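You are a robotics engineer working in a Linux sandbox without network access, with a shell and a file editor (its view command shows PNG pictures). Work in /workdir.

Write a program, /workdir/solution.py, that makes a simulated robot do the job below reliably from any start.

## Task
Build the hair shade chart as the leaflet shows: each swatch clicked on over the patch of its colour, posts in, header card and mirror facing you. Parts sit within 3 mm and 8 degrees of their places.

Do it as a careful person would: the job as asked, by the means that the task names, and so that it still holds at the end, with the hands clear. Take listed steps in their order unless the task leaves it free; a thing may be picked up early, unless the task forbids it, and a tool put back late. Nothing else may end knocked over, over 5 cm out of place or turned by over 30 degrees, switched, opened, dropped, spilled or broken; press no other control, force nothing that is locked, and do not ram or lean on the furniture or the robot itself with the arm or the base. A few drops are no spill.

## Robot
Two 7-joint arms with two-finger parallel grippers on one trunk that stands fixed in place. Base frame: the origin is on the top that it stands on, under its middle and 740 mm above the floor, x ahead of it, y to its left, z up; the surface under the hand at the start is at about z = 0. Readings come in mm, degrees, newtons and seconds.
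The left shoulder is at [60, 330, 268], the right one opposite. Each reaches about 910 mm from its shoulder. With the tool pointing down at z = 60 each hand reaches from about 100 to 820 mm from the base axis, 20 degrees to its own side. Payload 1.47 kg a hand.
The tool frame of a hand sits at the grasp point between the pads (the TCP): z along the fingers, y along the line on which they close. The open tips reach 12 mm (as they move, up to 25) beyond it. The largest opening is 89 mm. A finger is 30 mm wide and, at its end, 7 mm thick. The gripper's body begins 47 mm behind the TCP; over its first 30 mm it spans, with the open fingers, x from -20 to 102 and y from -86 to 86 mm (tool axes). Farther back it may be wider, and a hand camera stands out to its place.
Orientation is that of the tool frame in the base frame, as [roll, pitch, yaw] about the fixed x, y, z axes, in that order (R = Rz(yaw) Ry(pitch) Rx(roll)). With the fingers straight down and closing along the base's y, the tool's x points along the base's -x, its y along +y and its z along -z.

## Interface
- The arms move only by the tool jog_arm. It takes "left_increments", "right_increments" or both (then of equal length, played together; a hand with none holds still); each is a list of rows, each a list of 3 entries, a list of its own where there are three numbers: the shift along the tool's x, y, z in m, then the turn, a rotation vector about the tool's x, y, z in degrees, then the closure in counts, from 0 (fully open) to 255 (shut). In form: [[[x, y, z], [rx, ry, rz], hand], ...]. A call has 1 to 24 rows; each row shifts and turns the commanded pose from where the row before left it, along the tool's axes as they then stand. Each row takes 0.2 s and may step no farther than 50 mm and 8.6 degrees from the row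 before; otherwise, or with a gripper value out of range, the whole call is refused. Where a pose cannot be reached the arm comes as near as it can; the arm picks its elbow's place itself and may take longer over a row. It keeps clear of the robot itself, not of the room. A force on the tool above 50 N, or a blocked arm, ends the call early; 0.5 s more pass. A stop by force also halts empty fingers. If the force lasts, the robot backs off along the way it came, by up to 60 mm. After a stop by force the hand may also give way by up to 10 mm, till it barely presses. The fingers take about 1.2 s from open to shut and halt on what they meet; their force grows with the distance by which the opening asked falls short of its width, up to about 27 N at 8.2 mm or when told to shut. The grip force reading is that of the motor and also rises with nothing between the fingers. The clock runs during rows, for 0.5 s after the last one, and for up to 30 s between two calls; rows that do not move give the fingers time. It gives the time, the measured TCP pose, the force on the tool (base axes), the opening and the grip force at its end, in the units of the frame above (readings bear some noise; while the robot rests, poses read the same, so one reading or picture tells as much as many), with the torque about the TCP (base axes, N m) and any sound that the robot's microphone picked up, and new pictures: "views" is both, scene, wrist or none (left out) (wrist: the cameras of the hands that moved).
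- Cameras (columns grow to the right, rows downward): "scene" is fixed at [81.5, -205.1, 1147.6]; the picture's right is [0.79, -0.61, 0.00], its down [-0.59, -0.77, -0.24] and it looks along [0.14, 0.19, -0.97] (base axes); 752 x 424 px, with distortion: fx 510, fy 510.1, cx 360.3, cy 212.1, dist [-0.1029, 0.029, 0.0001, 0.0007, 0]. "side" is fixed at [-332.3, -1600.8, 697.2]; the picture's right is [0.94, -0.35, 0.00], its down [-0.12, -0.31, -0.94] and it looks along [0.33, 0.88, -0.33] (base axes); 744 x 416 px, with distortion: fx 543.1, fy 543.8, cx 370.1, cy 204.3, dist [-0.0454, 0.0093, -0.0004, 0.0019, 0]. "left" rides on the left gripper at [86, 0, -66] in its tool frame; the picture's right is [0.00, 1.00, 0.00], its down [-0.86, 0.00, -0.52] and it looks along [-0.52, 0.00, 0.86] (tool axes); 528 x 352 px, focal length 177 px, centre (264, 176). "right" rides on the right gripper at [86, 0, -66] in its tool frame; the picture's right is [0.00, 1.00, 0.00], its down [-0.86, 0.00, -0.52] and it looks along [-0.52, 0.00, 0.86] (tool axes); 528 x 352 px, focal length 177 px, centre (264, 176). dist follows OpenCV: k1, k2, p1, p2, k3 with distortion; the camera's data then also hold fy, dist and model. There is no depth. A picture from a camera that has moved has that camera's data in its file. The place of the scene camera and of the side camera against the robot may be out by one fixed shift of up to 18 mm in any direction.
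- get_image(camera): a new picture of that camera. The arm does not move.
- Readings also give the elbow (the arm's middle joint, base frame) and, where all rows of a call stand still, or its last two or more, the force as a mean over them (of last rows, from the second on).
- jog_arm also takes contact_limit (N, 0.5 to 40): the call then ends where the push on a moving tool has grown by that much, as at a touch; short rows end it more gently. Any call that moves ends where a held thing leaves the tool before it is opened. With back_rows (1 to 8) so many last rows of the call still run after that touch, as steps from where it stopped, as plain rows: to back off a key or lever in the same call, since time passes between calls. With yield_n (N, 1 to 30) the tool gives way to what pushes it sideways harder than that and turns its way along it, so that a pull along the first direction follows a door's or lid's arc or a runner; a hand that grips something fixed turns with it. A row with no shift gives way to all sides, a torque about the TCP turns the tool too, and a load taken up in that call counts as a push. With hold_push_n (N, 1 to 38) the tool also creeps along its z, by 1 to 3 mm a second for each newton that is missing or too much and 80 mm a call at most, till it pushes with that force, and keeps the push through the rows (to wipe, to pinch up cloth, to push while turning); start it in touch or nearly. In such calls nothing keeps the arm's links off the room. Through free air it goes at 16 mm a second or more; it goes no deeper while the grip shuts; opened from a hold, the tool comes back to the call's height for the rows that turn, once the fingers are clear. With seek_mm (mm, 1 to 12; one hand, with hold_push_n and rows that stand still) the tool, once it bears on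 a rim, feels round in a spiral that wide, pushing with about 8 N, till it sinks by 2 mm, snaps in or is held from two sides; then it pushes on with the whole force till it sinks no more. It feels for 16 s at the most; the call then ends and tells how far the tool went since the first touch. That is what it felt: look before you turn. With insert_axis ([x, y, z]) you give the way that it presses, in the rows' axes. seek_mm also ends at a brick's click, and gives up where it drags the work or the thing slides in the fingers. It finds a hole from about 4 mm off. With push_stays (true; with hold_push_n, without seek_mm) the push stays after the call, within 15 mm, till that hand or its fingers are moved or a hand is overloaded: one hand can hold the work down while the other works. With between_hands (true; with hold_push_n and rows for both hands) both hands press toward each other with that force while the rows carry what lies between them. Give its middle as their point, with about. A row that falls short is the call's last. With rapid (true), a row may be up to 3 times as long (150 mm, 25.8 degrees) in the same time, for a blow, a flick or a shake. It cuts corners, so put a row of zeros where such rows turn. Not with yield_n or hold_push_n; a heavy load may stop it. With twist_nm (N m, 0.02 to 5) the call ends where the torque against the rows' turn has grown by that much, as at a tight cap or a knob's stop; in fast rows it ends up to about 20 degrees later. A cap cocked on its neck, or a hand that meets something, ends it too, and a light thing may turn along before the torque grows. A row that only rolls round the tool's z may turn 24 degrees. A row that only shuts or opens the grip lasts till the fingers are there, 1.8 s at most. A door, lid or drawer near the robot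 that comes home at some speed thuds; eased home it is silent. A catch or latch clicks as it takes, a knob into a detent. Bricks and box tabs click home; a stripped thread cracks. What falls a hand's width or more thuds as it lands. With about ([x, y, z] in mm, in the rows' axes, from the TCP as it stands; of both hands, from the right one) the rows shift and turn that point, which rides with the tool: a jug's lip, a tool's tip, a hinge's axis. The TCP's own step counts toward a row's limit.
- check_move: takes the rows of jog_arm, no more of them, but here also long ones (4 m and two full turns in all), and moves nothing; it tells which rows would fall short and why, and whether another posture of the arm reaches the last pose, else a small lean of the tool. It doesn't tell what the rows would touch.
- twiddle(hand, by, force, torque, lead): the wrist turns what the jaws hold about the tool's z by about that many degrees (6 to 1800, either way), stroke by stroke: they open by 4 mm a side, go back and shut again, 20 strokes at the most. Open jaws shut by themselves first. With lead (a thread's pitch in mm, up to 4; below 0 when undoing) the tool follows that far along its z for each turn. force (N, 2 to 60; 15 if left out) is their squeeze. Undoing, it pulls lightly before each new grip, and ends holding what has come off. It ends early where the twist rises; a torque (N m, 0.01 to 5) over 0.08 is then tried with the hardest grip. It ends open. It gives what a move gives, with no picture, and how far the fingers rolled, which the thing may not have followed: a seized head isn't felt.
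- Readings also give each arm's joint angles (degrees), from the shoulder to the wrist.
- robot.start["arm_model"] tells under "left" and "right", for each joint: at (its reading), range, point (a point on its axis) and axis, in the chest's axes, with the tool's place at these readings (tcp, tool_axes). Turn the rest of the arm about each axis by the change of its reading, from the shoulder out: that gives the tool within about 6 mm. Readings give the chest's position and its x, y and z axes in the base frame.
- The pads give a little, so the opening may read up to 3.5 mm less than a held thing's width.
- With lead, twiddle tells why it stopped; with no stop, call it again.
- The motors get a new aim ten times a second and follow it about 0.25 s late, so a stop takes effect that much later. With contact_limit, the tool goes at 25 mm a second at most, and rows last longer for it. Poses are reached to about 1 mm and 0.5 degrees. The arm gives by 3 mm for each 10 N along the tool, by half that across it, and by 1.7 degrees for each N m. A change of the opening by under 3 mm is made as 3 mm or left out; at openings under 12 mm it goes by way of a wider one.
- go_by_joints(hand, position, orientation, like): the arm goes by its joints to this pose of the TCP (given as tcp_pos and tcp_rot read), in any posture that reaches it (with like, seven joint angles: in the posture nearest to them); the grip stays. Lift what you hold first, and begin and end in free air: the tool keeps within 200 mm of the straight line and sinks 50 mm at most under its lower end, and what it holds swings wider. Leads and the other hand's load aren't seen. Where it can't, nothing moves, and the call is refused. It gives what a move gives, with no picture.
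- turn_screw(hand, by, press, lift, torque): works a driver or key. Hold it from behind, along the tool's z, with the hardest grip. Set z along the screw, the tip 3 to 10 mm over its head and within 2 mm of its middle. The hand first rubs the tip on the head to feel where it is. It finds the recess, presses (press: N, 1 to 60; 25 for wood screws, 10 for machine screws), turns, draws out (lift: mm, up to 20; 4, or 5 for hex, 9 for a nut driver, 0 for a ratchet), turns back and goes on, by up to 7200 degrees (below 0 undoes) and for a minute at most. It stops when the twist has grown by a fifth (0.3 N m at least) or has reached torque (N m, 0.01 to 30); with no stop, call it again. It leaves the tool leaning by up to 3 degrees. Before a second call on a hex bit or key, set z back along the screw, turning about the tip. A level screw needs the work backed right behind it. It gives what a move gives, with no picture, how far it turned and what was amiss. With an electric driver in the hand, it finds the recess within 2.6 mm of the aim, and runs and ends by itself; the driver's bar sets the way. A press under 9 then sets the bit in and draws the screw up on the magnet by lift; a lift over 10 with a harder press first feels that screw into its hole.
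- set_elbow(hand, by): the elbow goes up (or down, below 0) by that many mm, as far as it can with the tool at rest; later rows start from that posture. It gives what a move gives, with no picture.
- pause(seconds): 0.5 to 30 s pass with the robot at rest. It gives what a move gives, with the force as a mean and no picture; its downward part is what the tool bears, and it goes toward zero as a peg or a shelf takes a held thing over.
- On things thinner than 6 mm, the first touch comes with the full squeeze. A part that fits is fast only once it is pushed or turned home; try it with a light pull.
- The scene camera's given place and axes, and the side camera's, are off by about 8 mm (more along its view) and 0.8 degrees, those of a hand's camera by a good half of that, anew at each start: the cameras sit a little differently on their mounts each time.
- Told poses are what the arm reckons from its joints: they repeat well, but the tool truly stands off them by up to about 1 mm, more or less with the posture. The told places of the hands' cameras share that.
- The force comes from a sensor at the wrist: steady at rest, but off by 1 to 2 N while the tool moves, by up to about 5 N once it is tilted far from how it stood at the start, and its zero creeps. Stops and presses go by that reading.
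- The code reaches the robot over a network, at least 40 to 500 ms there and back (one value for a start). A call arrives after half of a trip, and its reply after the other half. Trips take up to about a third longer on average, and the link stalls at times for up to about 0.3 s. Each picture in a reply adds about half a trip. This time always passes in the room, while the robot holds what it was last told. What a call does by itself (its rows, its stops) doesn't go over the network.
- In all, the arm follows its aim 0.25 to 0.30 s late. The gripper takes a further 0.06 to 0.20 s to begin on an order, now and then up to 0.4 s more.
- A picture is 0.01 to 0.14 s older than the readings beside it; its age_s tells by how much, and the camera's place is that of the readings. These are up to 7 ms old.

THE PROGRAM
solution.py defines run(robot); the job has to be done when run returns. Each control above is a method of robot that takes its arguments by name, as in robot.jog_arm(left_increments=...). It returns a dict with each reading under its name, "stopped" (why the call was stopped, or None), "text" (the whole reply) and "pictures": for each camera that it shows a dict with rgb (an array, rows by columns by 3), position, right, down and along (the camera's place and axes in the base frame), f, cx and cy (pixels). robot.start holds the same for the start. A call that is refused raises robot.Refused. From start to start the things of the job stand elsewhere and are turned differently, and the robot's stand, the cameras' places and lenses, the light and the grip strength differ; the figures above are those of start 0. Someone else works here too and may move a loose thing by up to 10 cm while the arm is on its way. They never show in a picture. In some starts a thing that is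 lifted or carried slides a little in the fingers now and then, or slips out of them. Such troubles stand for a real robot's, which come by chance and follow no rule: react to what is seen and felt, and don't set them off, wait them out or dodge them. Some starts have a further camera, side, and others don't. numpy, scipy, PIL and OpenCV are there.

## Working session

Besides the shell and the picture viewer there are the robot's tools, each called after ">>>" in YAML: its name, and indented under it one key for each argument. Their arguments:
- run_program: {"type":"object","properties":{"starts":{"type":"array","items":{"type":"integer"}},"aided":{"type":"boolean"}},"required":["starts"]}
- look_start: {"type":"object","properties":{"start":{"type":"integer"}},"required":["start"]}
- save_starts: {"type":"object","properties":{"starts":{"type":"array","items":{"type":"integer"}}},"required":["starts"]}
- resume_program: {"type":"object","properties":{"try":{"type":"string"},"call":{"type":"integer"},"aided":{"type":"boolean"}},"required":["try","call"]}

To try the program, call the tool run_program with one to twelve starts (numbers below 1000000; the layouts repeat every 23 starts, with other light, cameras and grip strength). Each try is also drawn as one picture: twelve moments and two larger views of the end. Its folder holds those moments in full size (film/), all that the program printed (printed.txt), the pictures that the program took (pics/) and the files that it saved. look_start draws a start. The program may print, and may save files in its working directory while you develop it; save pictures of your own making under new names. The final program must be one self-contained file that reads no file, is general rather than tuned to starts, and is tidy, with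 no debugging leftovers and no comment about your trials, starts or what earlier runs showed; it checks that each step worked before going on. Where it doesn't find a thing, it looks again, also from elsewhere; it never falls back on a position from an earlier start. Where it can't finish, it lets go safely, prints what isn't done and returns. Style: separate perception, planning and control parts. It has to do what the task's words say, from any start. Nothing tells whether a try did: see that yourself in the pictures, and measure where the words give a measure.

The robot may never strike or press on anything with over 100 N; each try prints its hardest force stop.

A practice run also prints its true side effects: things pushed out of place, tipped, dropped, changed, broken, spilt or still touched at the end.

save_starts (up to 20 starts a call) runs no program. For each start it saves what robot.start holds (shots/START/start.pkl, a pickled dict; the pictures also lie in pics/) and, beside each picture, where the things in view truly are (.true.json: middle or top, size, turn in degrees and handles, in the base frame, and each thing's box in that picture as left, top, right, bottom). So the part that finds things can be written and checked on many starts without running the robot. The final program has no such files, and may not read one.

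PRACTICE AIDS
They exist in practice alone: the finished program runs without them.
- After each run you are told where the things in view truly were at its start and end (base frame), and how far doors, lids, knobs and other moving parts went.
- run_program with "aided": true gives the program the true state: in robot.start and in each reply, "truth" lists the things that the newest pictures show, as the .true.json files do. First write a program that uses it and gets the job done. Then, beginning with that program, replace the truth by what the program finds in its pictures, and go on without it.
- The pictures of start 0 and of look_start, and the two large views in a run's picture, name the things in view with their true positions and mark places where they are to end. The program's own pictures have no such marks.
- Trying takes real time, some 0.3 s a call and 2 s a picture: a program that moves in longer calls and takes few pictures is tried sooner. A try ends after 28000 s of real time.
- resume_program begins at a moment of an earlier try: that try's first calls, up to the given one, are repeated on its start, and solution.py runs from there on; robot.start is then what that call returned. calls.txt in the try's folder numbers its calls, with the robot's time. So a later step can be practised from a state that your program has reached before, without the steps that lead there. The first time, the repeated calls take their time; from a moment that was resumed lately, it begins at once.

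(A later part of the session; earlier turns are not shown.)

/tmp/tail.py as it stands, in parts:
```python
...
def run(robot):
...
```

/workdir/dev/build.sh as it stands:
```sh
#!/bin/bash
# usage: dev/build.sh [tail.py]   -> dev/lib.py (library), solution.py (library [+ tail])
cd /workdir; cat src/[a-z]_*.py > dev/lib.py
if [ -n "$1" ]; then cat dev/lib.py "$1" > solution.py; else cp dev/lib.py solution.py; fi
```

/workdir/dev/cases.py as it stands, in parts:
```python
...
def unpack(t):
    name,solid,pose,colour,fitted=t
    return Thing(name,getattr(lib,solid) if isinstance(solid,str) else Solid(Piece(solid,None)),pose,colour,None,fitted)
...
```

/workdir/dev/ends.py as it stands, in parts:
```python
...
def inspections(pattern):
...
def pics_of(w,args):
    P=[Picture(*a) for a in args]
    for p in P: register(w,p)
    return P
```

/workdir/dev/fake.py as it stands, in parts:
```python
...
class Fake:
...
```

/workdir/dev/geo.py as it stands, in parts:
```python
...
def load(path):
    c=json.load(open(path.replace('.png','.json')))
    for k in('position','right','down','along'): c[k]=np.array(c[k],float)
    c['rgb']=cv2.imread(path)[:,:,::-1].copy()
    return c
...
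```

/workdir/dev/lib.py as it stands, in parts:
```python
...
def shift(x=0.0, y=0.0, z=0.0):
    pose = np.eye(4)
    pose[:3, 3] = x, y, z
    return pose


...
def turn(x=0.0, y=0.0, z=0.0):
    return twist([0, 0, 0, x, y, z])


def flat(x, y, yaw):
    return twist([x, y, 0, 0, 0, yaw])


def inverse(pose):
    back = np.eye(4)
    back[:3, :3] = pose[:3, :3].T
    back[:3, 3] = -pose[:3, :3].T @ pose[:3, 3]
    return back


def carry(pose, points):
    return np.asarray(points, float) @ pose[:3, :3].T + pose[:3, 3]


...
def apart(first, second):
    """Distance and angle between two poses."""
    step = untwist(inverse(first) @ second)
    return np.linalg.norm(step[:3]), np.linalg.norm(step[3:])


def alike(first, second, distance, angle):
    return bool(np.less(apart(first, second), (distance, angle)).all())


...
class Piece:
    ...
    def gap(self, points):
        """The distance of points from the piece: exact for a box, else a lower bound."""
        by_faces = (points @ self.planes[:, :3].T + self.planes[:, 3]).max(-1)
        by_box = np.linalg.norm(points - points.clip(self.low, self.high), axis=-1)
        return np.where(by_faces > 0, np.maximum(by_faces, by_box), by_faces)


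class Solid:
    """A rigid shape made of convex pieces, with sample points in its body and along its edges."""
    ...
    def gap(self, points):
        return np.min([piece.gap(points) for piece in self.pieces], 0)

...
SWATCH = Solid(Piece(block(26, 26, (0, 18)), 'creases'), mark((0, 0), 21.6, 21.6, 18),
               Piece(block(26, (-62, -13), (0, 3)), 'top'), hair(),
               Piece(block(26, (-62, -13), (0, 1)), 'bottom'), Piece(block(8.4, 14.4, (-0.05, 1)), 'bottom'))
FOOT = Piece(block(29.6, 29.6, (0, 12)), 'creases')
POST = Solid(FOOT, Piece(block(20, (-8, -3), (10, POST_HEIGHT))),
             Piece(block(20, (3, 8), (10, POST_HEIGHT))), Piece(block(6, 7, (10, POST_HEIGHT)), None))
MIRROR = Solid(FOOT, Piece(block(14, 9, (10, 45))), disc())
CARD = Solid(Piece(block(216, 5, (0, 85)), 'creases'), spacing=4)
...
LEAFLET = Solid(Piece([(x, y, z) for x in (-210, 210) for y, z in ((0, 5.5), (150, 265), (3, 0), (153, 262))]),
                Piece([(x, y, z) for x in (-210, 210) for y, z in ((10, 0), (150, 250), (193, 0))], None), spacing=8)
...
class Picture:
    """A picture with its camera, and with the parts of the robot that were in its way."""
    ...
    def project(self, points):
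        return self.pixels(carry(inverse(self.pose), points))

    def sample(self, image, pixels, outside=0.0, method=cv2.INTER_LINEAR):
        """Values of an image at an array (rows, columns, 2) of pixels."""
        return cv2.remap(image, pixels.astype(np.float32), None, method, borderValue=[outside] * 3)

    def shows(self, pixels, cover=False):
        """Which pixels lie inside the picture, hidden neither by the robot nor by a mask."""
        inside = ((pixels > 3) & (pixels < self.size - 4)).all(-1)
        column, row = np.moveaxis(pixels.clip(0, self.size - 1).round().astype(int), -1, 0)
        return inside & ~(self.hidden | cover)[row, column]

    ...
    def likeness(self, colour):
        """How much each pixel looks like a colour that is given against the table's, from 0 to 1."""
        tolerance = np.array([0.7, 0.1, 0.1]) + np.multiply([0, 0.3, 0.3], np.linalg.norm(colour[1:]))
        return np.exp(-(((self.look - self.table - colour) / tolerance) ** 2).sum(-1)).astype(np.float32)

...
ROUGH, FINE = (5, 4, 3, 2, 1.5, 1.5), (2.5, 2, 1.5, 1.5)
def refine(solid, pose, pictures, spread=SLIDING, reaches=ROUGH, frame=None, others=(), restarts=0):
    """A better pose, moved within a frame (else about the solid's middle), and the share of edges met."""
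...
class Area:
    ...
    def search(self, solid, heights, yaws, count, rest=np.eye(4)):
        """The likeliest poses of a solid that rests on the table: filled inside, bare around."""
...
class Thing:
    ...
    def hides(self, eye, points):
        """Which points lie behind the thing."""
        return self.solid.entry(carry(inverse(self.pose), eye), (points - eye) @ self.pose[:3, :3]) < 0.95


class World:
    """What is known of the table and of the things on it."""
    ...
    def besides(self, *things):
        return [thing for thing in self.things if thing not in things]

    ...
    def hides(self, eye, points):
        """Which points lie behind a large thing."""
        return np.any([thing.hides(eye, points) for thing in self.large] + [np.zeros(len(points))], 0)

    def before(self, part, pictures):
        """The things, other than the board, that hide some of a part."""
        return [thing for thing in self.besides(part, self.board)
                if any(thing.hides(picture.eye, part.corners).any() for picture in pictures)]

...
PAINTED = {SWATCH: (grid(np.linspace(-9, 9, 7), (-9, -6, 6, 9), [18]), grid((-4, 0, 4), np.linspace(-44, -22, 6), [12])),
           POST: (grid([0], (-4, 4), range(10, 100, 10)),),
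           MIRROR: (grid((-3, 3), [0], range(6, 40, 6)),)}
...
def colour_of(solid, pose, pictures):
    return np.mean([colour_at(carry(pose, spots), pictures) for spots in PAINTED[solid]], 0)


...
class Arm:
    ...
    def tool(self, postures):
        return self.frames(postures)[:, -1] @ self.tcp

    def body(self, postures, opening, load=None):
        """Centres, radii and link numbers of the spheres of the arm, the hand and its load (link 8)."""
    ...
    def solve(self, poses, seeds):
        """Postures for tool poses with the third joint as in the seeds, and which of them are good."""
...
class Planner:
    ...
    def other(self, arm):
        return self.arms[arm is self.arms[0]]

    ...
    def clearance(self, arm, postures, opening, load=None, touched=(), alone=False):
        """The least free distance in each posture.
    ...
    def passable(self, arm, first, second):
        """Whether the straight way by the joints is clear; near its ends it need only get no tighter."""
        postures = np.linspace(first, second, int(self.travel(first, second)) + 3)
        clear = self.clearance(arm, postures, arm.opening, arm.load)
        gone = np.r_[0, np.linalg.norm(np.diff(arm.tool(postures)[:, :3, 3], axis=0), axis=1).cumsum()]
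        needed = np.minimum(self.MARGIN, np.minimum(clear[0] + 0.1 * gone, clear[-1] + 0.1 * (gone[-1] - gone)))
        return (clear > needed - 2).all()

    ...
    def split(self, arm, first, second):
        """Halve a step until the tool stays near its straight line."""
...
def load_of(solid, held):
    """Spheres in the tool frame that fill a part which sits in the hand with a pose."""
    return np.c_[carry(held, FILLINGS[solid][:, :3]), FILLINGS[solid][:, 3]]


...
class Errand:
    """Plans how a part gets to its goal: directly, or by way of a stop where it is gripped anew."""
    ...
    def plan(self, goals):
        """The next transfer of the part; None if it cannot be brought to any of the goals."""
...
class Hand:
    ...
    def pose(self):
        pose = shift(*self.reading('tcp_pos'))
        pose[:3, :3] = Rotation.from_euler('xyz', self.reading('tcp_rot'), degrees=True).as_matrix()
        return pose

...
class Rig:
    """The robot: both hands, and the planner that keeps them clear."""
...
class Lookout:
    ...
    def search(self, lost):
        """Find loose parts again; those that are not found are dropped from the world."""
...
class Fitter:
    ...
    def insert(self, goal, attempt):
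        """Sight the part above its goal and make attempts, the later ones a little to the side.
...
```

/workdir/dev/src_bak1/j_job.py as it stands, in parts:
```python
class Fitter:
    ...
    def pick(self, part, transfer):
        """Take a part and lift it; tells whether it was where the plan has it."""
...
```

View /tmp/s.png

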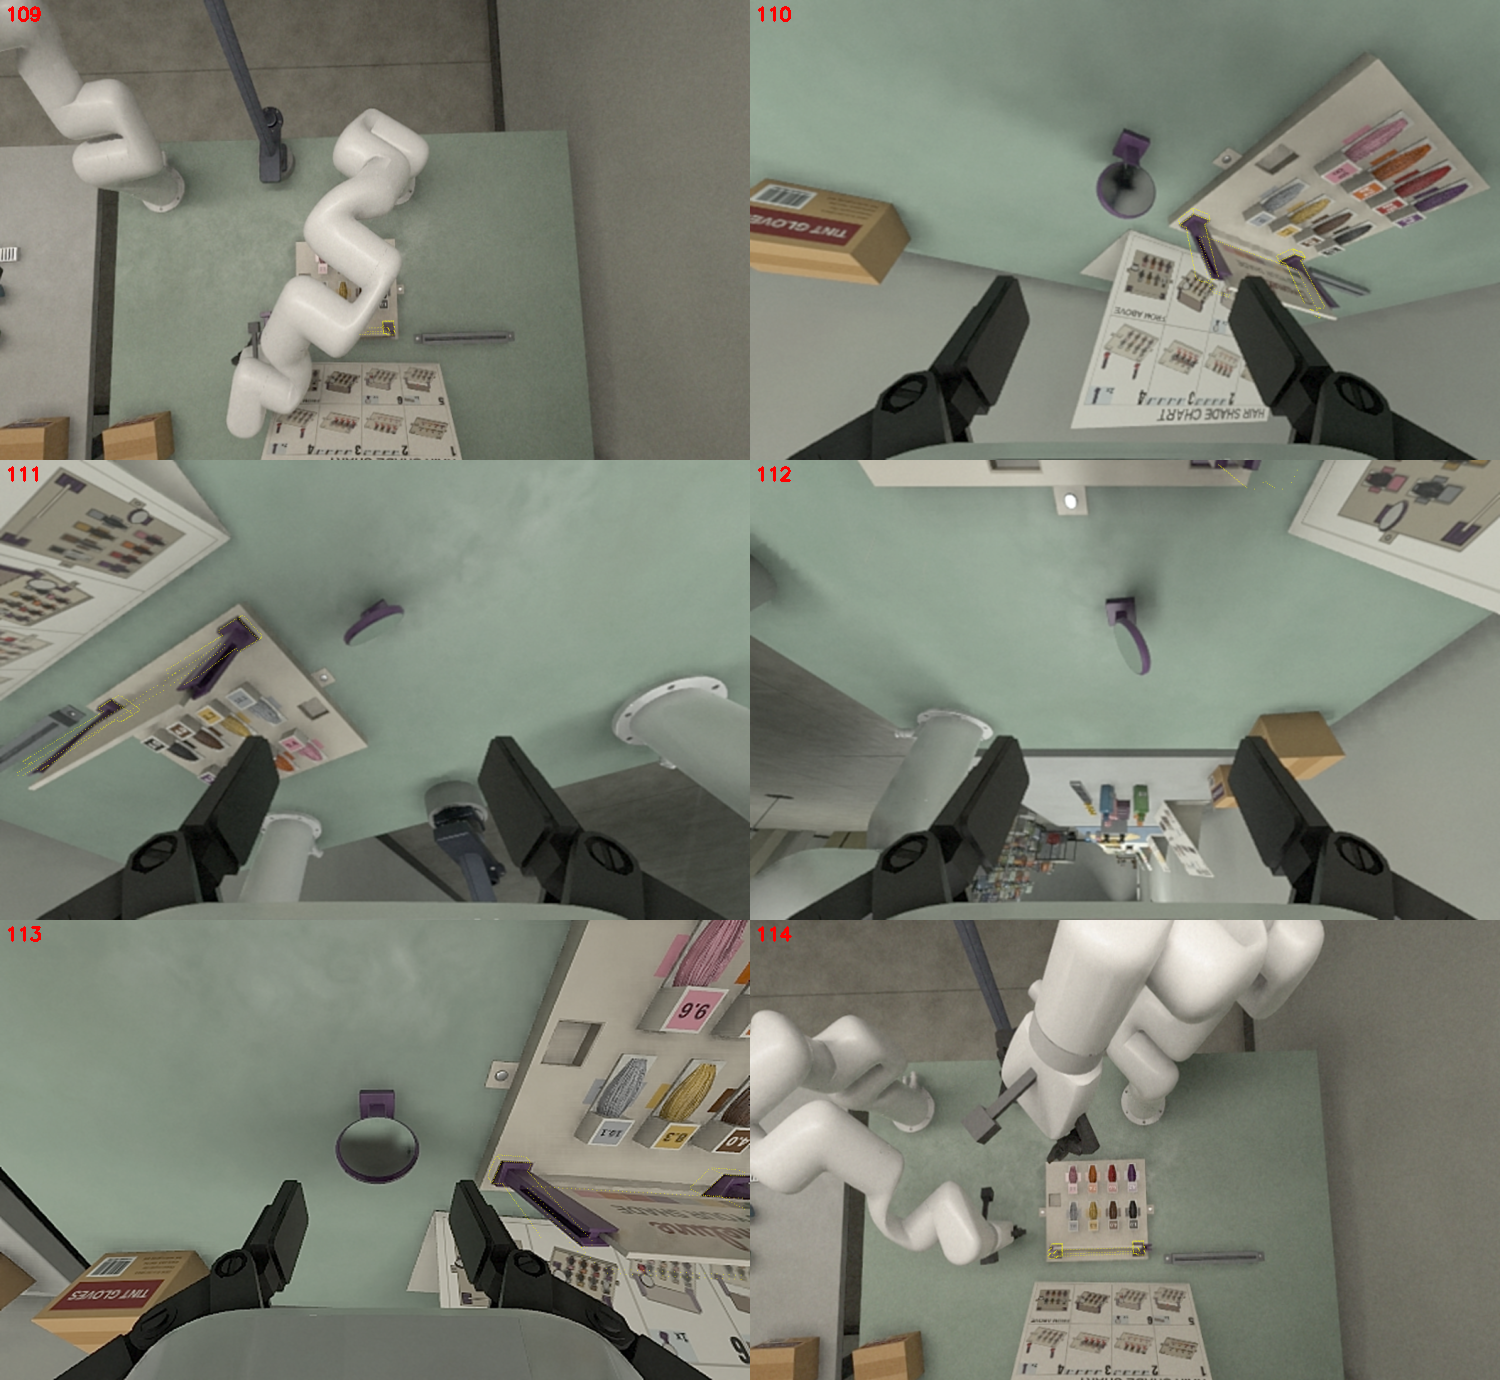

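```bash
cd /workdir && cat dev/t_recover.py; cat dev/t_why.py | head -40
```

```text
from cases import *
from fake import Fake
F={i:(T,ok) for i,T,ok in pickle.load(open('/workdir/dev/fallen.pkl','rb'))}
def up(T):
    v=T[2,:3]; k=np.abs(v).argmax(); return ('+' if v[k]>0 else '-')+'xyz'[k]+f'{np.degrees(np.arccos(abs(v[k]))):.0f}@{T[2,3]:.0f}'
def one(c):
    T,ok=F[c['id']]
    if not ok: return None
    w,part=c['world'],c['lost']; s=int(c['id'].split('.')[0])
    rig=Rig(Fake(s,lib),w); part.pose=T; w.things.append(part); out=[]; t=time.time(); done=False
    for leg in range(6):
        tr=Errand(rig.planner,part).plan(c['goals'])
        if tr is None: out.append(up(part.pose)+' NONE'); break
        done=any(tr.goal is g for g in c['goals'])
        l=[np.degrees(np.arccos(-(p@tr.grip.tool)[2,2])) for p in (part.pose,tr.goal)]
        out.append(f'{up(part.pose)} {tr.arm.side[0]}{tr.cost:.0f}(w{tr.grip.width}{"xyz"[np.abs(tr.grip.tool[:3,1]).argmax()]} l{l[0]:.0f}/{l[1]:.0f})')
        part.pose=tr.goal
        if 0.7<part.pose[2,2]<0.9: part.pose=flat(*part.pose[:2,3],heading(part.pose))
        if done: break
    return done,f"{c['id']} {c['key']} {' > '.join(out)} {time.time()-t:.0f}s"
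if __name__=='__main__':
    n=m=0
    for r in each(one,sys.argv[1:]):
        if r: n+=r[0]; m+=1; print(r[1],flush=True)
    print(n,'of',m)
from t_plan import *
def prepare(s,name,pose=None,index=0):
    f,w,rig=setup(s); b=w.board.pose
    by=lambda n:[t for t in w.things if t.name==n]
    jobs=[(by(n)[0],[b@shift(*p,BOARD_TOP)]) for n,p in zip(names,PEGS) if by(n)]
    jobs+=[(t,[b@shift(*p,SOCKET_FLOOR)@turn(z=a) for a in (0,180)]) for t,p in zip(by('post'),POST_SOCKETS)]
    jobs+=[(by('card')[0],[b@CARD_SEAT]),(by('mirror')[0],[b@shift(*MIRROR_SOCKET,SOCKET_FLOOR)])]
    for part,goals in jobs:
        if part is by(name)[index]: break
        part.pose=goals[0]
    if pose is not None: part.pose=pose
    return w,rig,part,goals
def why(w,rig,part,choices,n=3):
    pl=rig.planner; res=[]
    for arm in pl.arms:
        for g in choices:
            top,bottom=g.hover(part.pose),g.hover(part.pose,0)
            tools=np.array([shift(*share*(top-bottom)[:3,3])@bottom for share in (1,.7,.45,.2,0)])
            for e in ELBOWS:
                q,good=arm.solve(tools,arm.seeds(tools,e))
                if good.all():
                    c=pl.clearance(arm,q,g.opening,None,(part,),alone=True); res.append((c.min(),arm,g,e,q,c))
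    res.sort(key=lambda r:-r[0])
    for c,arm,g,e,q,cc in res[:n]:
        k=cc.argmin(); C,R,L=arm.body(q[k:k+1],g.opening); C=C[0]
        per={t.name:(t.solid.gap(carry(inverse(t.pose),C))-R)[L>=3].min() for t in w.things if t is not part}
        per['trunk']=(cdist(C,pl.trunk[:,:3])-pl.trunk[:,3]-R[:,None])[L>=3].min(); o=pl.other(arm).spheres_now(0,1); per['other']=(cdist(C,o[:,:3])-o[:,3]-R[:,None])[L>=3].min()
        per['own']=(cdist(C[L>=5],C[L<=2])-R[L<=2]-R[L>=5,None]).min(); per['wall']=(-(C[:,:2]@w.walls[:,:2].T+w.walls[:,2]).max(1)-R)[L>=3].min()
        print('   ',arm.side,'tool z',g.tool[:3,2].round(2),'elbow',e,cc.round(1),{k:round(float(v),1) for k,v in per.items() if v<14},'slack',arm.slack(q).min().round(), 'room',pl.room(arm,q[::2],pl.parkings(pl.other(arm))).min(1).max().round())
def plot(w,rig,part,r=170):
    im=np.full((400,400,3),255,np.uint8); c=part.pose[:2,3]; S=200/r
    px=lambda P:np.c_[200-(P[:,1]-c[1])*S,200-(P[:,0]-c[0])*S].astype(np.int32)
    for t in w.things:
        for p in t.solid.pieces: cv2.polylines(im,[cv2.convexHull(px(carry(t.pose,p.corners)))],True,(0,0,255) if t is part else (0,0,0))
    for x,y,z,rad in rig.planner.trunk:
        if z<220: cv2.circle(im,tuple(map(int,px(np.array([[x,y]]))[0])),int(rad*S),(255,0,0))
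    return im
if __name__=='__main__':
    ims=[]
    for s,n,pose,i in ((17,'purple',None,0),(5,'pink',flat(41,-251,-153),0),(21,'pink',flat(129,-268,50),0),(7,'post',flat(225,-375,107),0),(6,'silver',None,0),(12,'silver',None,0)):
```

```bash
cd /workdir && cat > dev/replan.py <<'E'
from cases import *
from fake import Fake
def logged(run,index):
    c=pickle.load(open(f'/workdir/runs/{run}/worlds.pkl','rb'))[index]
    w=World(); w.things=[unpack(t) for t in c['things']]; w.board=w.things[0]; w.outline=c['outline']; w.floor=0
    w.table_sides=ConvexHull(w.outline).equations; w.walls=ConvexHull(np.r_[w.outline,[(-450,-560),(-450,560)]]).equations
    part=unpack(c['lost']); w.things.append(part)
    rig=Rig(Fake(int(run.split('start')[1])%23,lib),w)
    return w,rig,part,c['goals']
E
cat > /tmp/v.py <<'E'
import sys; sys.path.insert(0,'/workdir/dev')
from replan import *
w,rig,part,goals=logged('033_start103',-1)
print(part.name,part.pose[:3,3],[(t.name,t.pose[:3,3].round(),t.fitted) for t in w.things])
tr=Errand(rig.planner,part).plan(goals)
print(tr.cost,tr.arm.side,tr.goal[:3,3]); print(tr.pick.postures); print(tr.place.postures)
arm=tr.arm; load=load_of(MIRROR,inverse(tr.grip.tool)); w.things.remove(part)
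q=np.r_[tr.pick.postures,np.linspace(tr.pick.postures[-1],tr.place.postures[-1],12),tr.place.postures[::-1]]
C,R,L=arm.body(q,58,load)
for c,T in zip(C,arm.tool(q)):
    print(T[:3,3].round(),T[:3,2].round(2),[(t.name[:4],round((t.gap(c)-R).min()),L[(t.gap(c)-R).argmin()]) for t in w.things if t.solid in (POST,CARD,LEAFLET)])
E
python3 /tmp/v.py | sed 's/np.int64//g'
```

```text
header card [441.47 197.91  41.76] [('board', array([338., 190.,   0.]), False), ('leaflet', array([519., 228.,   0.]), False), ('rack', array([466., 510.,   0.]), False), ('clutter', array([0., 0., 0.]), False), ('swatch for patch 1', array([376., 290.,  18.]), True), ('swatch for patch 2', array([376., 236.,  18.]), True), ('swatch for patch 3', array([376., 182.,  18.]), True), ('swatch for patch 4', array([376., 128.,  18.]), True), ('swatch for patch 5', array([284., 290.,  18.]), True), ('swatch for patch 6', array([284., 236.,  18.]), True), ('swatch for patch 7', array([284., 182.,  18.]), True), ('swatch for patch 8', array([284., 128.,  18.]), True), ('post', array([438., 302.,   6.]), True), ('post', array([438.,  78.,   6.]), True), ('mirror', array([311.,  77.,   6.]), True), ('header card', array([441., 198.,  42.]), False)]
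10.134976257531504 left [437.69 190.21  41.5 ]
[[ 23.89 -22.16   0.   150.68 -10.41  41.01 -58.93]
 [ 23.39 -19.37   0.   151.59 -11.13  37.3  -58.42]
 [ 22.95 -16.85   0.   152.18 -11.86  34.18 -57.89]
 [ 22.49 -14.16   0.   152.61 -12.75  31.07 -57.23]
 [ 22.09 -11.9    0.   152.83 -13.61  28.59 -56.59]
 [ 22.93 -18.9    0.   149.09 -10.52  39.23 -59.58]
 [ 23.44 -23.55   0.   143.7   -8.9   49.19 -61.41]]
[[ 20.3   -9.52   0.   135.16   0.    54.36 -69.71]
 [ 20.3   -7.96   0.   136.79   0.    51.17 -69.71]
 [ 20.3   -6.5    0.   138.01   0.    48.48 -69.71]
 [ 20.3   -4.89   0.   139.11   0.    45.78 -69.71]
 [ 20.3   -3.5    0.   139.9    0.    43.6  -69.71]
 [ 20.3   -8.89   0.   135.86   0.    53.04 -69.71]
 [ 20.29 -12.51   0.   130.34   0.    62.17 -69.71]]
[410. 195. 179.] [ 0.22  0.03 -0.97] [('leaf', 114, (8)), ('post', 77, (8)), ('post', 92, (8))]
[414. 195. 162.] [ 0.22  0.03 -0.97] [('leaf', 102, (8)), ('post', 75, (8)), ('post', 85, (8))]
[418. 195. 147.] [ 0.22  0.03 -0.97] [('leaf', 92, (8)), ('post', 70, (8)), ('post', 81, (8))]
[421. 195. 132.] [ 0.22  0.03 -0.97] [('leaf', 82, (8)), ('post', 67, (8)), ('post', 73, (7))]
[424. 195. 121.] [ 0.22  0.03 -0.97] [('leaf', 73, (8)), ('post', 67, (8)), ('post', 61, (7))]
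[424. 195. 173.] [ 0.22  0.03 -0.97] [('leaf', 100, (8)), ('post', 77, (8)), ('post', 89, (8))]
[424. 195. 226.] [ 0.22  0.03 -0.97] [('leaf', 126, (8)), ('post', 87, (8)), ('post', 100, (8))]
[424. 195. 226.] [ 0.22  0.03 -0.97] [('leaf', 126, (8)), ('post', 87, (8)), ('post', 100, (8))]
[425. 195. 226.] [ 0.2   0.03 -0.98] [('leaf', 126, (8)), ('post', 87, (8)), ('post', 100, (8))]
[427. 195. 226.] [ 0.18  0.03 -0.98] [('leaf', 126, (8)), ('post', 87, (8)), ('post', 100, (8))]
[428. 195. 226.] [ 0.16  0.03 -0.99] [('leaf', 126, (8)), ('post', 87, (8)), ('post', 100, (8))]
[429. 195. 226.] [ 0.14  0.03 -0.99] [('leaf', 126, (8)), ('post', 87, (8)), ('post', 100, (8))]
[431. 195. 226.] [ 0.12  0.03 -0.99] [('leaf', 126, (8)), ('post', 88, (8)), ('post', 99, (8))]
[432. 194. 227.] [ 0.1   0.02 -0.99] [('leaf', 126, (8)), ('post', 89, (8)), ('post', 99, (8))]
[433. 193. 227.] [ 0.08  0.02 -1.  ] [('leaf', 126, (8)), ('post', 90, (8)), ('post', 98, (8))]
[434. 193. 227.] [ 0.06  0.02 -1.  ] [('leaf', 126, (8)), ('post', 90, (8)), ('post', 97, (8))]
[435. 192. 227.] [ 0.04  0.01 -1.  ] [('leaf', 126, (8)), ('post', 92, (8)), ('post', 96, (8))]
[437. 191. 227.] [ 0.02  0.01 -1.  ] [('leaf', 127, (8)), ('post', 93, (8)), ('post', 95, (8))]
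[438. 190. 227.] [ 0. -0. -1.] [('leaf', 127, (8)), ('post', 94, (8)), ('post', 94, (8))]
[438. 190. 227.] [ 0. -0. -1.] [('leaf', 127, (8)), ('post', 94, (8)), ('post', 94, (8))]
[438. 190. 175.] [ 0. -0. -1.] [('leaf', 101, (8)), ('post', 84, (8)), ('post', 84, (8))]
[438. 190. 122.] [ 0. -0. -1.] [('leaf', 74, (8)), ('post', 72, (8)), ('post', 65, (7))]
[438. 190. 134.] [ 0. -0. -1.] [('leaf', 80, (8)), ('post', 73, (8)), ('post', 73, (8))]
[438. 190. 149.] [ 0. -0. -1.] [('leaf', 88, (8)), ('post', 75, (8)), ('post', 75, (8))]
[438. 190. 164.] [ 0. -0. -1.] [('leaf', 95, (8)), ('post', 80, (8)), ('post', 80, (8))]
[438. 190. 182.] [ 0. -0. -1.] [('leaf', 104, (8)), ('post', 85, (8)), ('post', 85, (8))]
```

```bash
cd /workdir && sed -i "s/'033_start103',-1/'033_start103',-2/" /tmp/v.py && python3 /tmp/v.py | sed 's/np.int64//g' | tail -n +2
```

```text
30.334005551551567 left [376.85 -62.08   0.  ]
[[  34.56   32.67    0.     85.69   15.67   81.82 -144.61]
 [  34.68   34.88    0.     87.88   15.93   77.55 -145.72]
 [  34.79   37.09    0.     89.16   16.21   74.18 -146.63]
 [  34.89   39.6     0.     89.95   16.54   70.99 -147.53]
 [  34.97   41.82    0.     90.24   16.84   68.57 -148.23]
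 [  34.86   39.27    0.     89.93   16.5    71.34 -147.44]
 [  34.75   36.95    0.     89.22   16.19   74.26 -146.64]]
[[ 70.05  12.49   0.   131.   -79.54  56.41 -43.81]
 [ 69.95  15.08   0.   130.71 -81.13  55.98 -41.09]
 [ 69.89  17.31   0.   130.35 -82.43  55.67 -38.86]
 [ 69.84  19.61   0.   129.87 -83.72  55.43 -36.67]
 [ 69.81  21.48   0.   129.42 -84.72  55.27 -34.95]
 [ 69.89  17.46   0.   130.32 -82.52  55.66 -38.71]
 [ 70.    13.63   0.   130.89 -80.25  56.21 -42.6 ]]
[461. -23. 142.] [-0.42 -0.03 -0.91] [('leaf', 52, (7)), ('post', 250, (7)), ('post', 57, (7)), ('head', 65, (7))]
[461. -23. 108.] [-0.42 -0.03 -0.91] [('leaf', 35, (7)), ('post', 241, (7)), ('post', 43, (7)), ('head', 49, (7))]
[461. -23.  79.] [-0.42 -0.03 -0.91] [('leaf', 21, (7)), ('post', 237, (7)), ('post', 31, (7)), ('head', 40, (7))]
[461. -22.  51.] [-0.42 -0.03 -0.91] [('leaf', 7, (7)), ('post', 236, (7)), ('post', 27, (7)), ('head', 40, (7))]
[461. -22.  28.] [-0.42 -0.03 -0.91] [('leaf', 6, (7)), ('post', 236, (7)), ('post', 27, (7)), ('head', 40, (7))]
[461. -22.  54.] [-0.42 -0.03 -0.91] [('leaf', 8, (7)), ('post', 236, (7)), ('post', 27, (7)), ('head', 40, (7))]
[461. -22.  80.] [-0.42 -0.03 -0.91] [('leaf', 21, (7)), ('post', 237, (7)), ('post', 31, (7)), ('head', 40, (7))]
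[461. -22.  80.] [-0.42 -0.03 -0.91] [('leaf', 21, (7)), ('post', 237, (7)), ('post', 31, (7)), ('head', 40, (7))]
[449.  -8.  73.] [-0.35  0.11 -0.93] [('leaf', 37, (7)), ('post', 231, (7)), ('post', 19, (7)), ('head', 26, (7))]
[440.   4.  70.] [-0.25  0.25 -0.94] [('leaf', 54, (7)), ('post', 229, (7)), ('post', 14, (7)), ('head', 20, (7))]
[435.  13.  71.] [-0.13  0.36 -0.93] [('leaf', 64, (8)), ('post', 229, (7)), ('post', 12, (7)), ('head', 21, (7))]
[432.  18.  75.] [ 0.01  0.44 -0.9 ] [('leaf', 66, (7)), ('post', 230, (7)), ('post', 7, (7)), ('head', 20, (7))]
[431.  19.  81.] [ 0.15  0.48 -0.86] [('leaf', 69, (7)), ('post', 230, (7)), ('post', 6, (7)), ('head', 20, (7))]
[429.  14.  88.] [ 0.3   0.5  -0.81] [('leaf', 73, (7)), ('post', 235, (7)), ('post', 11, (7)), ('head', 25, (7))]
[425.   5.  97.] [ 0.44  0.47 -0.76] [('leaf', 79, (8)), ('post', 244, (7)), ('post', 20, (7)), ('head', 34, (7))]
[419.  -8. 105.] [ 0.58  0.42 -0.7 ] [('leaf', 87, (8)), ('post', 258, (7)), ('post', 34, (7)), ('head', 48, (7))]
[409. -24. 114.] [ 0.69  0.33 -0.64] [('leaf', 98, (8)), ('post', 275, (7)), ('post', 52, (7)), ('head', 66, (7))]
[394. -43. 121.] [ 0.78  0.22 -0.59] [('leaf', 114, (8)), ('post', 289, (7)), ('post', 75, (7)), ('head', 88, (7))]
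[373. -62. 127.] [ 0.84  0.08 -0.53] [('leaf', 133, (8)), ('post', 299, (0)), ('post', 100, (7)), ('head', 114, (7))]
[373. -62. 127.] [ 0.84  0.08 -0.53] [('leaf', 133, (8)), ('post', 299, (0)), ('post', 100, (7)), ('head', 114, (7))]
[373. -62. 101.] [ 0.84  0.08 -0.53] [('leaf', 120, (8)), ('post', 299, (0)), ('post', 98, (7)), ('head', 113, (7))]
[373. -62.  75.] [ 0.84  0.08 -0.53] [('leaf', 119, (8)), ('post', 299, (0)), ('post', 98, (7)), ('head', 113, (7))]
[373. -62.  87.] [ 0.84  0.08 -0.53] [('leaf', 119, (8)), ('post', 299, (0)), ('post', 98, (7)), ('head', 113, (7))]
[373. -62. 102.] [ 0.84  0.08 -0.53] [('leaf', 120, (8)), ('post', 299, (0)), ('post', 98, (7)), ('head', 113, (7))]
[373. -62. 117.] [ 0.84  0.08 -0.53] [('leaf', 128, (8)), ('post', 299, (0)), ('post', 99, (7)), ('head', 113, (7))]
[373. -62. 135.] [ 0.84  0.08 -0.53] [('leaf', 137, (8)), ('post', 299, (0)), ('post', 102, (7)), ('head', 114, (7))]
```

```bash
cd /workdir && cat >> /tmp/v.py <<'E'
print('----')
arm.posture=tr.pick.postures[-1]; arm.opening=58; arm.load=load
o=rig.planner.other(arm); 
for dq in (0,-10,10,-20,20):
    s=tr.pick.postures[-1].copy(); s[2]+=dq
    T=arm.tool(tr.pick.postures[-1:]); s=arm.solve(T,s[None])[0][0]; arm.posture=s
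    P=np.linspace(s,tr.place.postures[-1],25)
    print(dq,rig.planner.passable(arm,s,tr.place.postures[-1]),rig.planner.clearance(arm,P,58,load).round())
E
python3 /tmp/v.py | sed -n '/----/,$p'; grep -n "like\|go_by_joints" runs/033_start103/printed.txt | head
```

```text
----
0 False [-69. -78. -82. -78. -80. -79. -72. -65. -69. -79. -87. -89. -81. -79. -76. -69. -60. -50. -39. -29. -20. -10.   1.  12.  23.]
-10 False [-83. -88. -83. -77. -79. -75. -69. -65. -73. -83. -91. -89. -81. -79. -76. -69. -60. -50. -40. -31. -21. -11.  -0.  11.  23.]
10 False [-63. -69. -74. -78. -76. -80. -75. -66. -64. -75. -84. -88. -82. -78. -75. -68. -59. -49. -38. -28. -19.  -9.   1.  12.  23.]
-20 False [-94. -85. -77. -76. -74. -71. -68. -67. -77. -86. -93. -90. -81. -77. -75. -69. -60. -51. -41. -31. -22. -12.  -1.  11.  23.]
20 False [-55. -66. -70. -73. -76. -76. -75. -68. -61. -70. -81. -87. -84. -75. -73. -66. -57. -47. -37. -27. -17.  -7.   2.  12.  23.]
```

```bash
cd /workdir && sed -i 's/^o=rig.planner.other(arm); /o=rig.planner.other(arm); K=rig.planner.parkings(o); o.posture=K[np.linalg.norm(o.tool(K)[:,:3,3]-(309.7,-285.7,630.5),axis=1).argmin()]; print(o.tool(o.posture[None])[0,:3,3])/' /tmp/v.py; python3 /tmp/v.py | sed -n '/----/,$p'
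```

```text
----
[ 309.72 -286.    630.06]
0 False [18. 21. 16. 13. 11. 10.  9.  9.  8.  6.  6.  7.  8. 11. 14. 18. 23. 26. 29. 32. 36. 39. 43. 46. 49.]
-10 False [18. 21. 14. 10.  8.  6.  5.  3.  2. -1. -2. -1.  0.  3.  6. 11. 17. 24. 29. 32. 36. 39. 42. 46. 49.]
10 True [18. 22. 17. 15. 13. 13. 13. 13. 12. 11. 11. 11. 12. 14. 16. 18. 21. 24. 28. 31. 35. 39. 42. 46. 49.]
-20 False [18. 20. 12.  7.  4.  1. -1. -3. -5. -5. -7. -7. -6. -5. -2.  1.  8. 15. 24. 31. 35. 38. 42. 46. 49.]
20 False [18. 22. 18. 16. 16. 16. 13. 10.  8.  6.  6.  7.  8. 10. 12. 15. 18. 22. 25. 29. 33. 38. 42. 45. 49.]
```

```bash
cd /workdir && dev/build.sh dev/tail_log.py && cat > dev/t_sits.py <<'E'
from ends import *
from multiprocessing import Pool
def colours(c):
    m=re.search(r'^parts (.*)$',c['log'],re.M)[1]
    P=[Picture(*a) for a in c['all'][:22] if a[1]]
    out={}
    for name,xyz,h in re.findall(r"\('(\w+)', '\[([^\]]*)\] h([-\d.]+)",m):
        x,y,z=map(float,xyz.split()); s={'post':POST,'mirror':MIRROR}.get(name)
        if s: out[s]=colour_of(s,flat(x,y,float(h)),P)
    return out
def one(pattern):
    cv2.setNumThreads(1); out=[]
    for c in inspections(pattern):
        w=c['world']; P=pics_of(w,c['args']); col=colours(c); line=c['id']
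        for t in w.things:
            if t.solid in (POST,MIRROR,CARD):
                pose,met=refine(t.solid,t.pose,P,(2,2,2,1,1,2),ROUGH[1:],t.pose,w.before(t,P))
                line+=f' | {t.name[:2]} {met:.2f}'
                if t.solid is not CARD:
                    pts=carry(t.pose,np.concatenate(PAINTED[t.solid])); v=[]
                    for p in P:
                        px=p.project(pts); ok=p.shows(px)&~np.any([o.hides(p.eye,pts) for o in w.besides(t,w.board)],0)
                        v.append(f'{p.sample(p.likeness(col[t.solid]),px[ok][None]).mean():.2f}' if ok.sum()>3 else '-')
                    line+=' '+'/'.join(v)
                else: line+=' %.1f %.1f'%apart(pose,t.pose)
        out.append(line)
    return out
if __name__=='__main__':
    D=[d.split('/')[-1] for pat in sys.argv[1:] for d in sorted(glob.glob('/workdir/runs/'+pat))]
    with Pool(2) as pool:
        for r in pool.imap(one,D):
            for l in r: print(l,flush=True)
E
timeout 550 python3 dev/t_sits.py '033_*' '032_*' '031_*' '030_*'
```

```text
033_start100.0 | po 0.71 -/0.68/0.55 | po 0.71 0.14/0.50/0.57 | ca 0.99 1.7 0.3 | mi 0.49 0.01/0.01/0.02
033_start100.1 | po 0.74 0.58/0.18/- | po 0.73 0.57/-/0.58 | ca 0.88 1.3 0.3 | mi 0.48 0.01/0.02/0.02
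033_start101.0 | po 0.83 0.59/-/0.74 | po 0.78 0.90/0.11/0.80 | ca 0.99 0.4 0.1 | mi 0.69 0.05/0.14/0.22
033_start101.1 | po 0.84 0.71/0.71/- | po 0.69 0.88/-/0.44 | ca 0.92 1.8 0.9 | mi 0.74 0.29/0.04/0.28
033_start102.0 | po 0.66 0.56/0.63/0.34 | po 0.81 0.63/-/0.53 | ca 0.95 1.2 0.3 | mi 0.62 0.12/0.00/0.30
033_start103.0 | po 0.47 0.55/0.24/0.32 | po 0.60 0.21/-/0.84 | ca 0.54 5.8 1.5 | mi 0.66 0.49/0.26/0.45
033_start103.1 | po 0.48 0.15/-/0.22 | po 0.44 0.10/0.23/- | ca 0.75 3.5 1.2 | mi 0.76 0.41/0.44/0.27
033_start104.0 | po 0.69 -/0.61/0.63 | po 0.59 0.17/0.82/0.73 | ca 0.90 0.4 0.2 | mi 0.40 0.03/0.01/0.02
033_start104.1 | po 0.71 0.60/0.62/- | po 0.57 0.72/0.84/0.12 | ca 0.92 0.4 0.2 | mi 0.36 0.02/0.02/0.02
033_start105.0 | po 0.75 0.88/0.52/0.73 | po 0.74 0.56/-/0.74 | ca 0.98 0.9 0.7 | mi 0.61 0.44/0.63/0.73
033_start106.0 | po 0.68 0.53/0.57/0.73 | po 0.70 0.66/0.53/0.67 | ca 0.99 1.2 0.4 | mi 0.68 0.28/0.14/0.21
033_start107.0 | po 0.74 0.85/0.27/0.88 | po 0.80 0.57/-/0.91 | ca 0.98 0.6 0.3 | mi 0.77 0.64/0.75/0.81
033_start108.0 | po 0.71 0.84/0.83/0.21 | po 0.76 0.47/0.94/- | ca 0.94 0.7 0.1 | mi 0.76 0.30/0.24/0.03
033_start109.0 | po 0.67 0.49/0.54/0.62 | po 0.72 0.40/0.70/0.53 | ca 0.94 1.2 0.2 | mi 0.69 0.72/0.55/0.54
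033_start110.0 | po 0.73 0.53/0.53/0.69 | po 0.77 0.70/0.37/0.66 | ca 0.99 1.4 0.1 | mi 0.70 0.37/0.15/0.18
033_start111.0 | po 0.64 0.85/0.63/0.90 | po 0.74 0.51/-/0.92 | ca 0.91 2.7 0.3 | mi 0.66 0.17/0.03/0.10
032_start117.0 | po 0.74 0.58/-/0.67 | po 0.69 0.71/0.15/0.79 | ca 0.88 2.5 1.4 | mi 0.65 0.11/0.39/0.28
032_start120.0 | po 0.72 0.48/-/0.74 | po 0.64 0.66/0.10/0.80 | ca 0.80 2.3 1.5 | mi 0.66 0.09/0.41/0.35
032_start128.0 | po 0.62 0.79/0.37/0.66 | po 0.73 0.61/-/0.60 | ca 0.95 0.8 0.2 | mi 0.64 0.51/0.65/0.72
032_start132.0 | po 0.68 0.67/0.62/0.67 | po 0.72 0.70/0.54/0.72 | ca 0.46 5.3 3.0 | mi 0.66 0.45/0.53/0.57
032_start132.1 | po 0.66 0.76/0.80/0.60 | po 0.70 0.83/0.74/0.45 | ca 0.27 1.1 0.8 | mi 0.70 0.01/0.62/0.64
032_start133.0 | po 0.70 0.88/0.84/0.23 | po 0.73 0.50/0.81/- | ca 0.92 1.0 0.1 | mi 0.74 0.40/0.35/0.21
032_start134.0 | po 0.71 0.85/0.68/0.68 | po 0.70 0.55/-/0.66 | ca 0.97 1.4 0.4 | mi 0.60 0.05/0.00/0.00
```

```bash
cd /workdir && cat > dev/t_sits.py <<'E'
from ends import *
from multiprocessing import Pool
TOP={s:Solid(*[p for p in s.pieces if p is not FOOT]) for s in (POST,MIRROR)}
def one(pattern):
    cv2.setNumThreads(1); out=[]
    for c in inspections(pattern):
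        w=c['world']; P=pics_of(w,c['args']); line=c['id']; sw=[]
        for t in w.things[1:]:
            S=TOP.get(t.solid,t.solid); others=w.before(t,P)
            f=lambda T:refine(S,T,P,(2,2,2,1,1,2),ROUGH[1:],T,others)
            pose,met=f(t.pose)
            wrong=[f(t.pose@T) for T in (turn(x=8),turn(y=8),turn(y=-8),shift(z=8))] if t.solid in TOP else [f(t.pose@T) for T in (shift(z=8),shift(y=8),shift(z=-8))]
            wrong=max([m for (T,m) in wrong if not alike(T,t.pose,3,4)]+[0])
            if t.solid is SWATCH: sw.append((met,wrong))
            else: line+=f' | {t.name[:2]} {met:.2f} ({wrong:.2f}) %.1f'%apart(pose,t.pose)[0]
        sw=np.array(sw)
        out.append(line+f' | sw {sw[:,0].min():.2f} ({sw[:,1].max():.2f})')
    return out
if __name__=='__main__':
    D=[d.split('/')[-1] for pat in sys.argv[1:] for d in sorted(glob.glob('/workdir/runs/'+pat))]
    with Pool(2) as pool:
        for r in pool.imap(one,D):
            for l in r: print(l,flush=True)
E
ls runs | sed 's/_start.*//' | uniq -c | tail -8 | tr '\n' ' '; timeout 550 python3 dev/t_sits.py '033_*' '032_*' '031_*' '030_*' '029_*'
```

```text
      1 026       1 027       6 028      12 029      12 030       1 031       6 032      12 033 033_start100.0 | po 0.93 (0.93) 2.0 | po 0.79 (0.77) 2.0 | ca 0.99 (0.68) 1.7 | mi 0.30 (0.34) 0.4 | sw 0.82 (0.73)
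033_start100.1 | po 0.78 (0.74) 1.3 | po 0.88 (0.84) 1.9 | ca 0.88 (0.67) 1.3 | mi 0.27 (0.27) 1.7 | sw 0.78 (0.68)
033_start101.0 | po 0.94 (0.89) 1.6 | po 0.86 (0.76) 0.9 | ca 0.99 (0.77) 0.4 | mi 0.84 (0.72) 0.5 | sw 0.35 (0.71)
033_start101.1 | po 0.90 (0.88) 1.7 | po 0.90 (0.78) 1.9 | ca 0.92 (0.61) 1.8 | mi 0.84 (0.70) 2.2 | sw 0.82 (0.82)
033_start102.0 | po 0.84 (0.46) 2.6 | po 0.91 (0.83) 1.4 | ca 0.95 (0.82) 1.2 | mi 0.70 (0.54) 0.7 | sw 0.82 (0.75)
033_start103.0 | po 0.27 (0.67) 2.4 | po 0.72 (0.76) 3.7 | ca 0.54 (0.65) 5.8 | mi 0.85 (0.73) 0.4 | sw 0.85 (0.73)
033_start103.1 | po 0.26 (0.56) 2.4 | po 0.41 (0.45) 1.6 | ca 0.75 (0.77) 3.5 | mi 0.77 (0.55) 0.6 | sw 0.85 (0.66)
033_start104.0 | po 0.77 (0.74) 2.4 | po 0.54 (0.57) 1.6 | ca 0.90 (0.59) 0.4 | mi 0.19 (0.29) 0.9 | sw 0.66 (0.69)
033_start104.1 | po 0.79 (0.73) 2.2 | po 0.56 (0.50) 1.5 | ca 0.92 (0.58) 0.4 | mi 0.19 (0.24) 1.2 | sw 0.61 (0.69)
033_start105.0 | po 0.91 (0.68) 1.8 | po 0.85 (0.93) 2.3 | ca 0.98 (0.73) 0.9 | mi 0.81 (0.70) 0.2 | sw 0.85 (0.74)
033_start106.0 | po 0.71 (0.73) 0.4 | po 0.78 (0.80) 1.5 | ca 0.99 (0.72) 1.2 | mi 0.74 (0.49) 0.6 | sw 0.67 (0.70)
033_start107.0 | po 0.87 (0.62) 0.6 | po 0.90 (0.86) 1.2 | ca 0.98 (0.71) 0.6 | mi 0.85 (0.68) 0.8 | sw 0.87 (0.76)
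033_start108.0 | po 0.83 (0.81) 0.8 | po 0.91 (0.81) 1.6 | ca 0.94 (0.77) 0.7 | mi 0.79 (0.64) 1.0 | sw 0.83 (0.74)
033_start109.0 | po 0.82 (0.88) 0.4 | po 0.81 (0.90) 0.4 | ca 0.94 (0.77) 1.2 | mi 0.83 (0.67) 0.7 | sw 0.84 (0.64)
033_start110.0 | po 0.84 (0.84) 1.1 | po 0.84 (0.62) 1.0 | ca 0.99 (0.66) 1.4 | mi 0.81 (0.61) 0.9 | sw 0.86 (0.81)
033_start111.0 | po 0.80 (0.61) 3.3 | po 0.75 (0.88) 1.9 | ca 0.91 (0.73) 2.7 | mi 0.77 (0.60) 0.5 | sw 0.78 (0.75)
032_start117.0 | po 0.84 (0.74) 1.8 | po 0.83 (0.78) 1.6 | ca 0.88 (0.51) 2.5 | mi 0.85 (0.72) 1.2 | sw 0.77 (0.69)
032_start120.0 | po 0.75 (0.65) 2.5 | po 0.64 (0.69) 1.5 | ca 0.80 (0.61) 2.3 | mi 0.79 (0.65) 1.0 | sw 0.58 (0.67)
032_start128.0 | po 0.71 (0.62) 1.6 | po 0.76 (0.79) 1.7 | ca 0.95 (0.61) 0.8 | mi 0.76 (0.57) 0.8 | sw 0.68 (0.71)
032_start132.0 | po 0.74 (0.69) 0.4 | po 0.72 (0.79) 1.1 | ca 0.46 (0.45) 5.3 | mi 0.70 (0.57) 1.0 | sw 0.69 (0.68)
032_start132.1 | po 0.77 (0.75) 2.0 | po 0.84 (0.79) 2.0 | ca 0.27 (0.49) 1.1 | mi 0.72 (0.58) 1.5 | sw 0.68 (0.71)
032_start133.0 | po 0.85 (0.86) 1.1 | po 0.95 (0.90) 1.7 | ca 0.92 (0.65) 1.0 | mi 0.82 (0.59) 0.6 | sw 0.78 (0.78)
032_start134.0 | po 0.78 (0.73) 2.4 | po 0.74 (0.94) 1.2 | ca 0.97 (0.64) 1.4 | mi 0.75 (0.60) 0.6 | sw 0.80 (0.70)
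029_start11.0 | po 0.88 (0.84) 1.6 | po 0.83 (0.78) 1.2 | ca 0.98 (0.71) 0.8 | mi 0.79 (0.69) 0.9 | sw 0.82 (0.76)
029_start112.0 | po 0.89 (0.55) 0.8 | po 0.84 (0.57) 1.4 | ca 1.00 (0.82) 1.4 | mi 0.81 (0.60) 0.9 | sw 0.85 (0.70)
029_start113.0 | po 0.73 (0.66) 2.6 | po 0.76 (0.82) 1.8 | ca 0.96 (0.71) 1.4 | mi 0.79 (0.70) 0.5 | sw 0.88 (0.73)
029_start114.0 | po 0.79 (0.83) 0.9 | po 0.86 (0.93) 2.4 | ca 0.92 (0.63) 0.6 | mi 0.73 (0.56) 0.2 | sw 0.78 (0.67)
029_start115.0 | po 0.88 (0.85) 1.6 | po 0.84 (0.91) 1.3 | ca 0.95 (0.74) 0.7 | mi 0.78 (0.65) 0.2 | sw 0.85 (0.68)
029_start116.0 | po 0.92 (0.67) 1.0 | po 0.83 (0.89) 1.7 | ca 0.52 (0.50) 5.2 | mi 0.86 (0.73) 0.8 | sw 0.86 (0.72)
029_start116.1 | po 0.93 (0.80) 2.1 | po 0.93 (0.93) 2.4 | ca 0.50 (0.55) 2.9 | mi 0.86 (0.64) 0.2 | sw 0.88 (0.72)
029_start117.0 | po 0.83 (0.77) 2.2 | po 0.80 (0.67) 2.2 | ca 0.95 (0.84) 1.7 | mi 0.83 (0.79) 1.3 | sw 0.80 (0.72)
029_start118.0 | po 0.79 (0.83) 0.6 | po 0.77 (0.86) 1.0 | ca 0.94 (0.69) 0.8 | mi 0.75 (0.58) 0.3 | sw 0.83 (0.71)
029_start119.0 | po 0.83 (0.81) 1.0 | po 0.92 (0.81) 1.8 | ca 0.98 (0.72) 0.6 | mi 0.83 (0.60) 0.5 | sw 0.82 (0.80)
029_start17.0 | po 0.81 (0.84) 1.4 | po 0.83 (0.83) 2.4 | ca 0.92 (0.64) 1.1 | mi 0.77 (0.59) 0.8 | sw 0.73 (0.75)
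029_start20.0 | po 0.76 (0.72) 1.4 | po 0.77 (0.80) 1.4 | ca 0.96 (0.70) 1.8 | mi 0.63 (0.51) 1.4 | sw 0.17 (0.69)
029_start9.0 | po 0.73 (0.85) 1.6 | po 0.82 (0.87) 1.6 | ca 0.97 (0.76) 1.2 | mi 0.86 (0.64) 0.6 | sw 0.87 (0.68)
```

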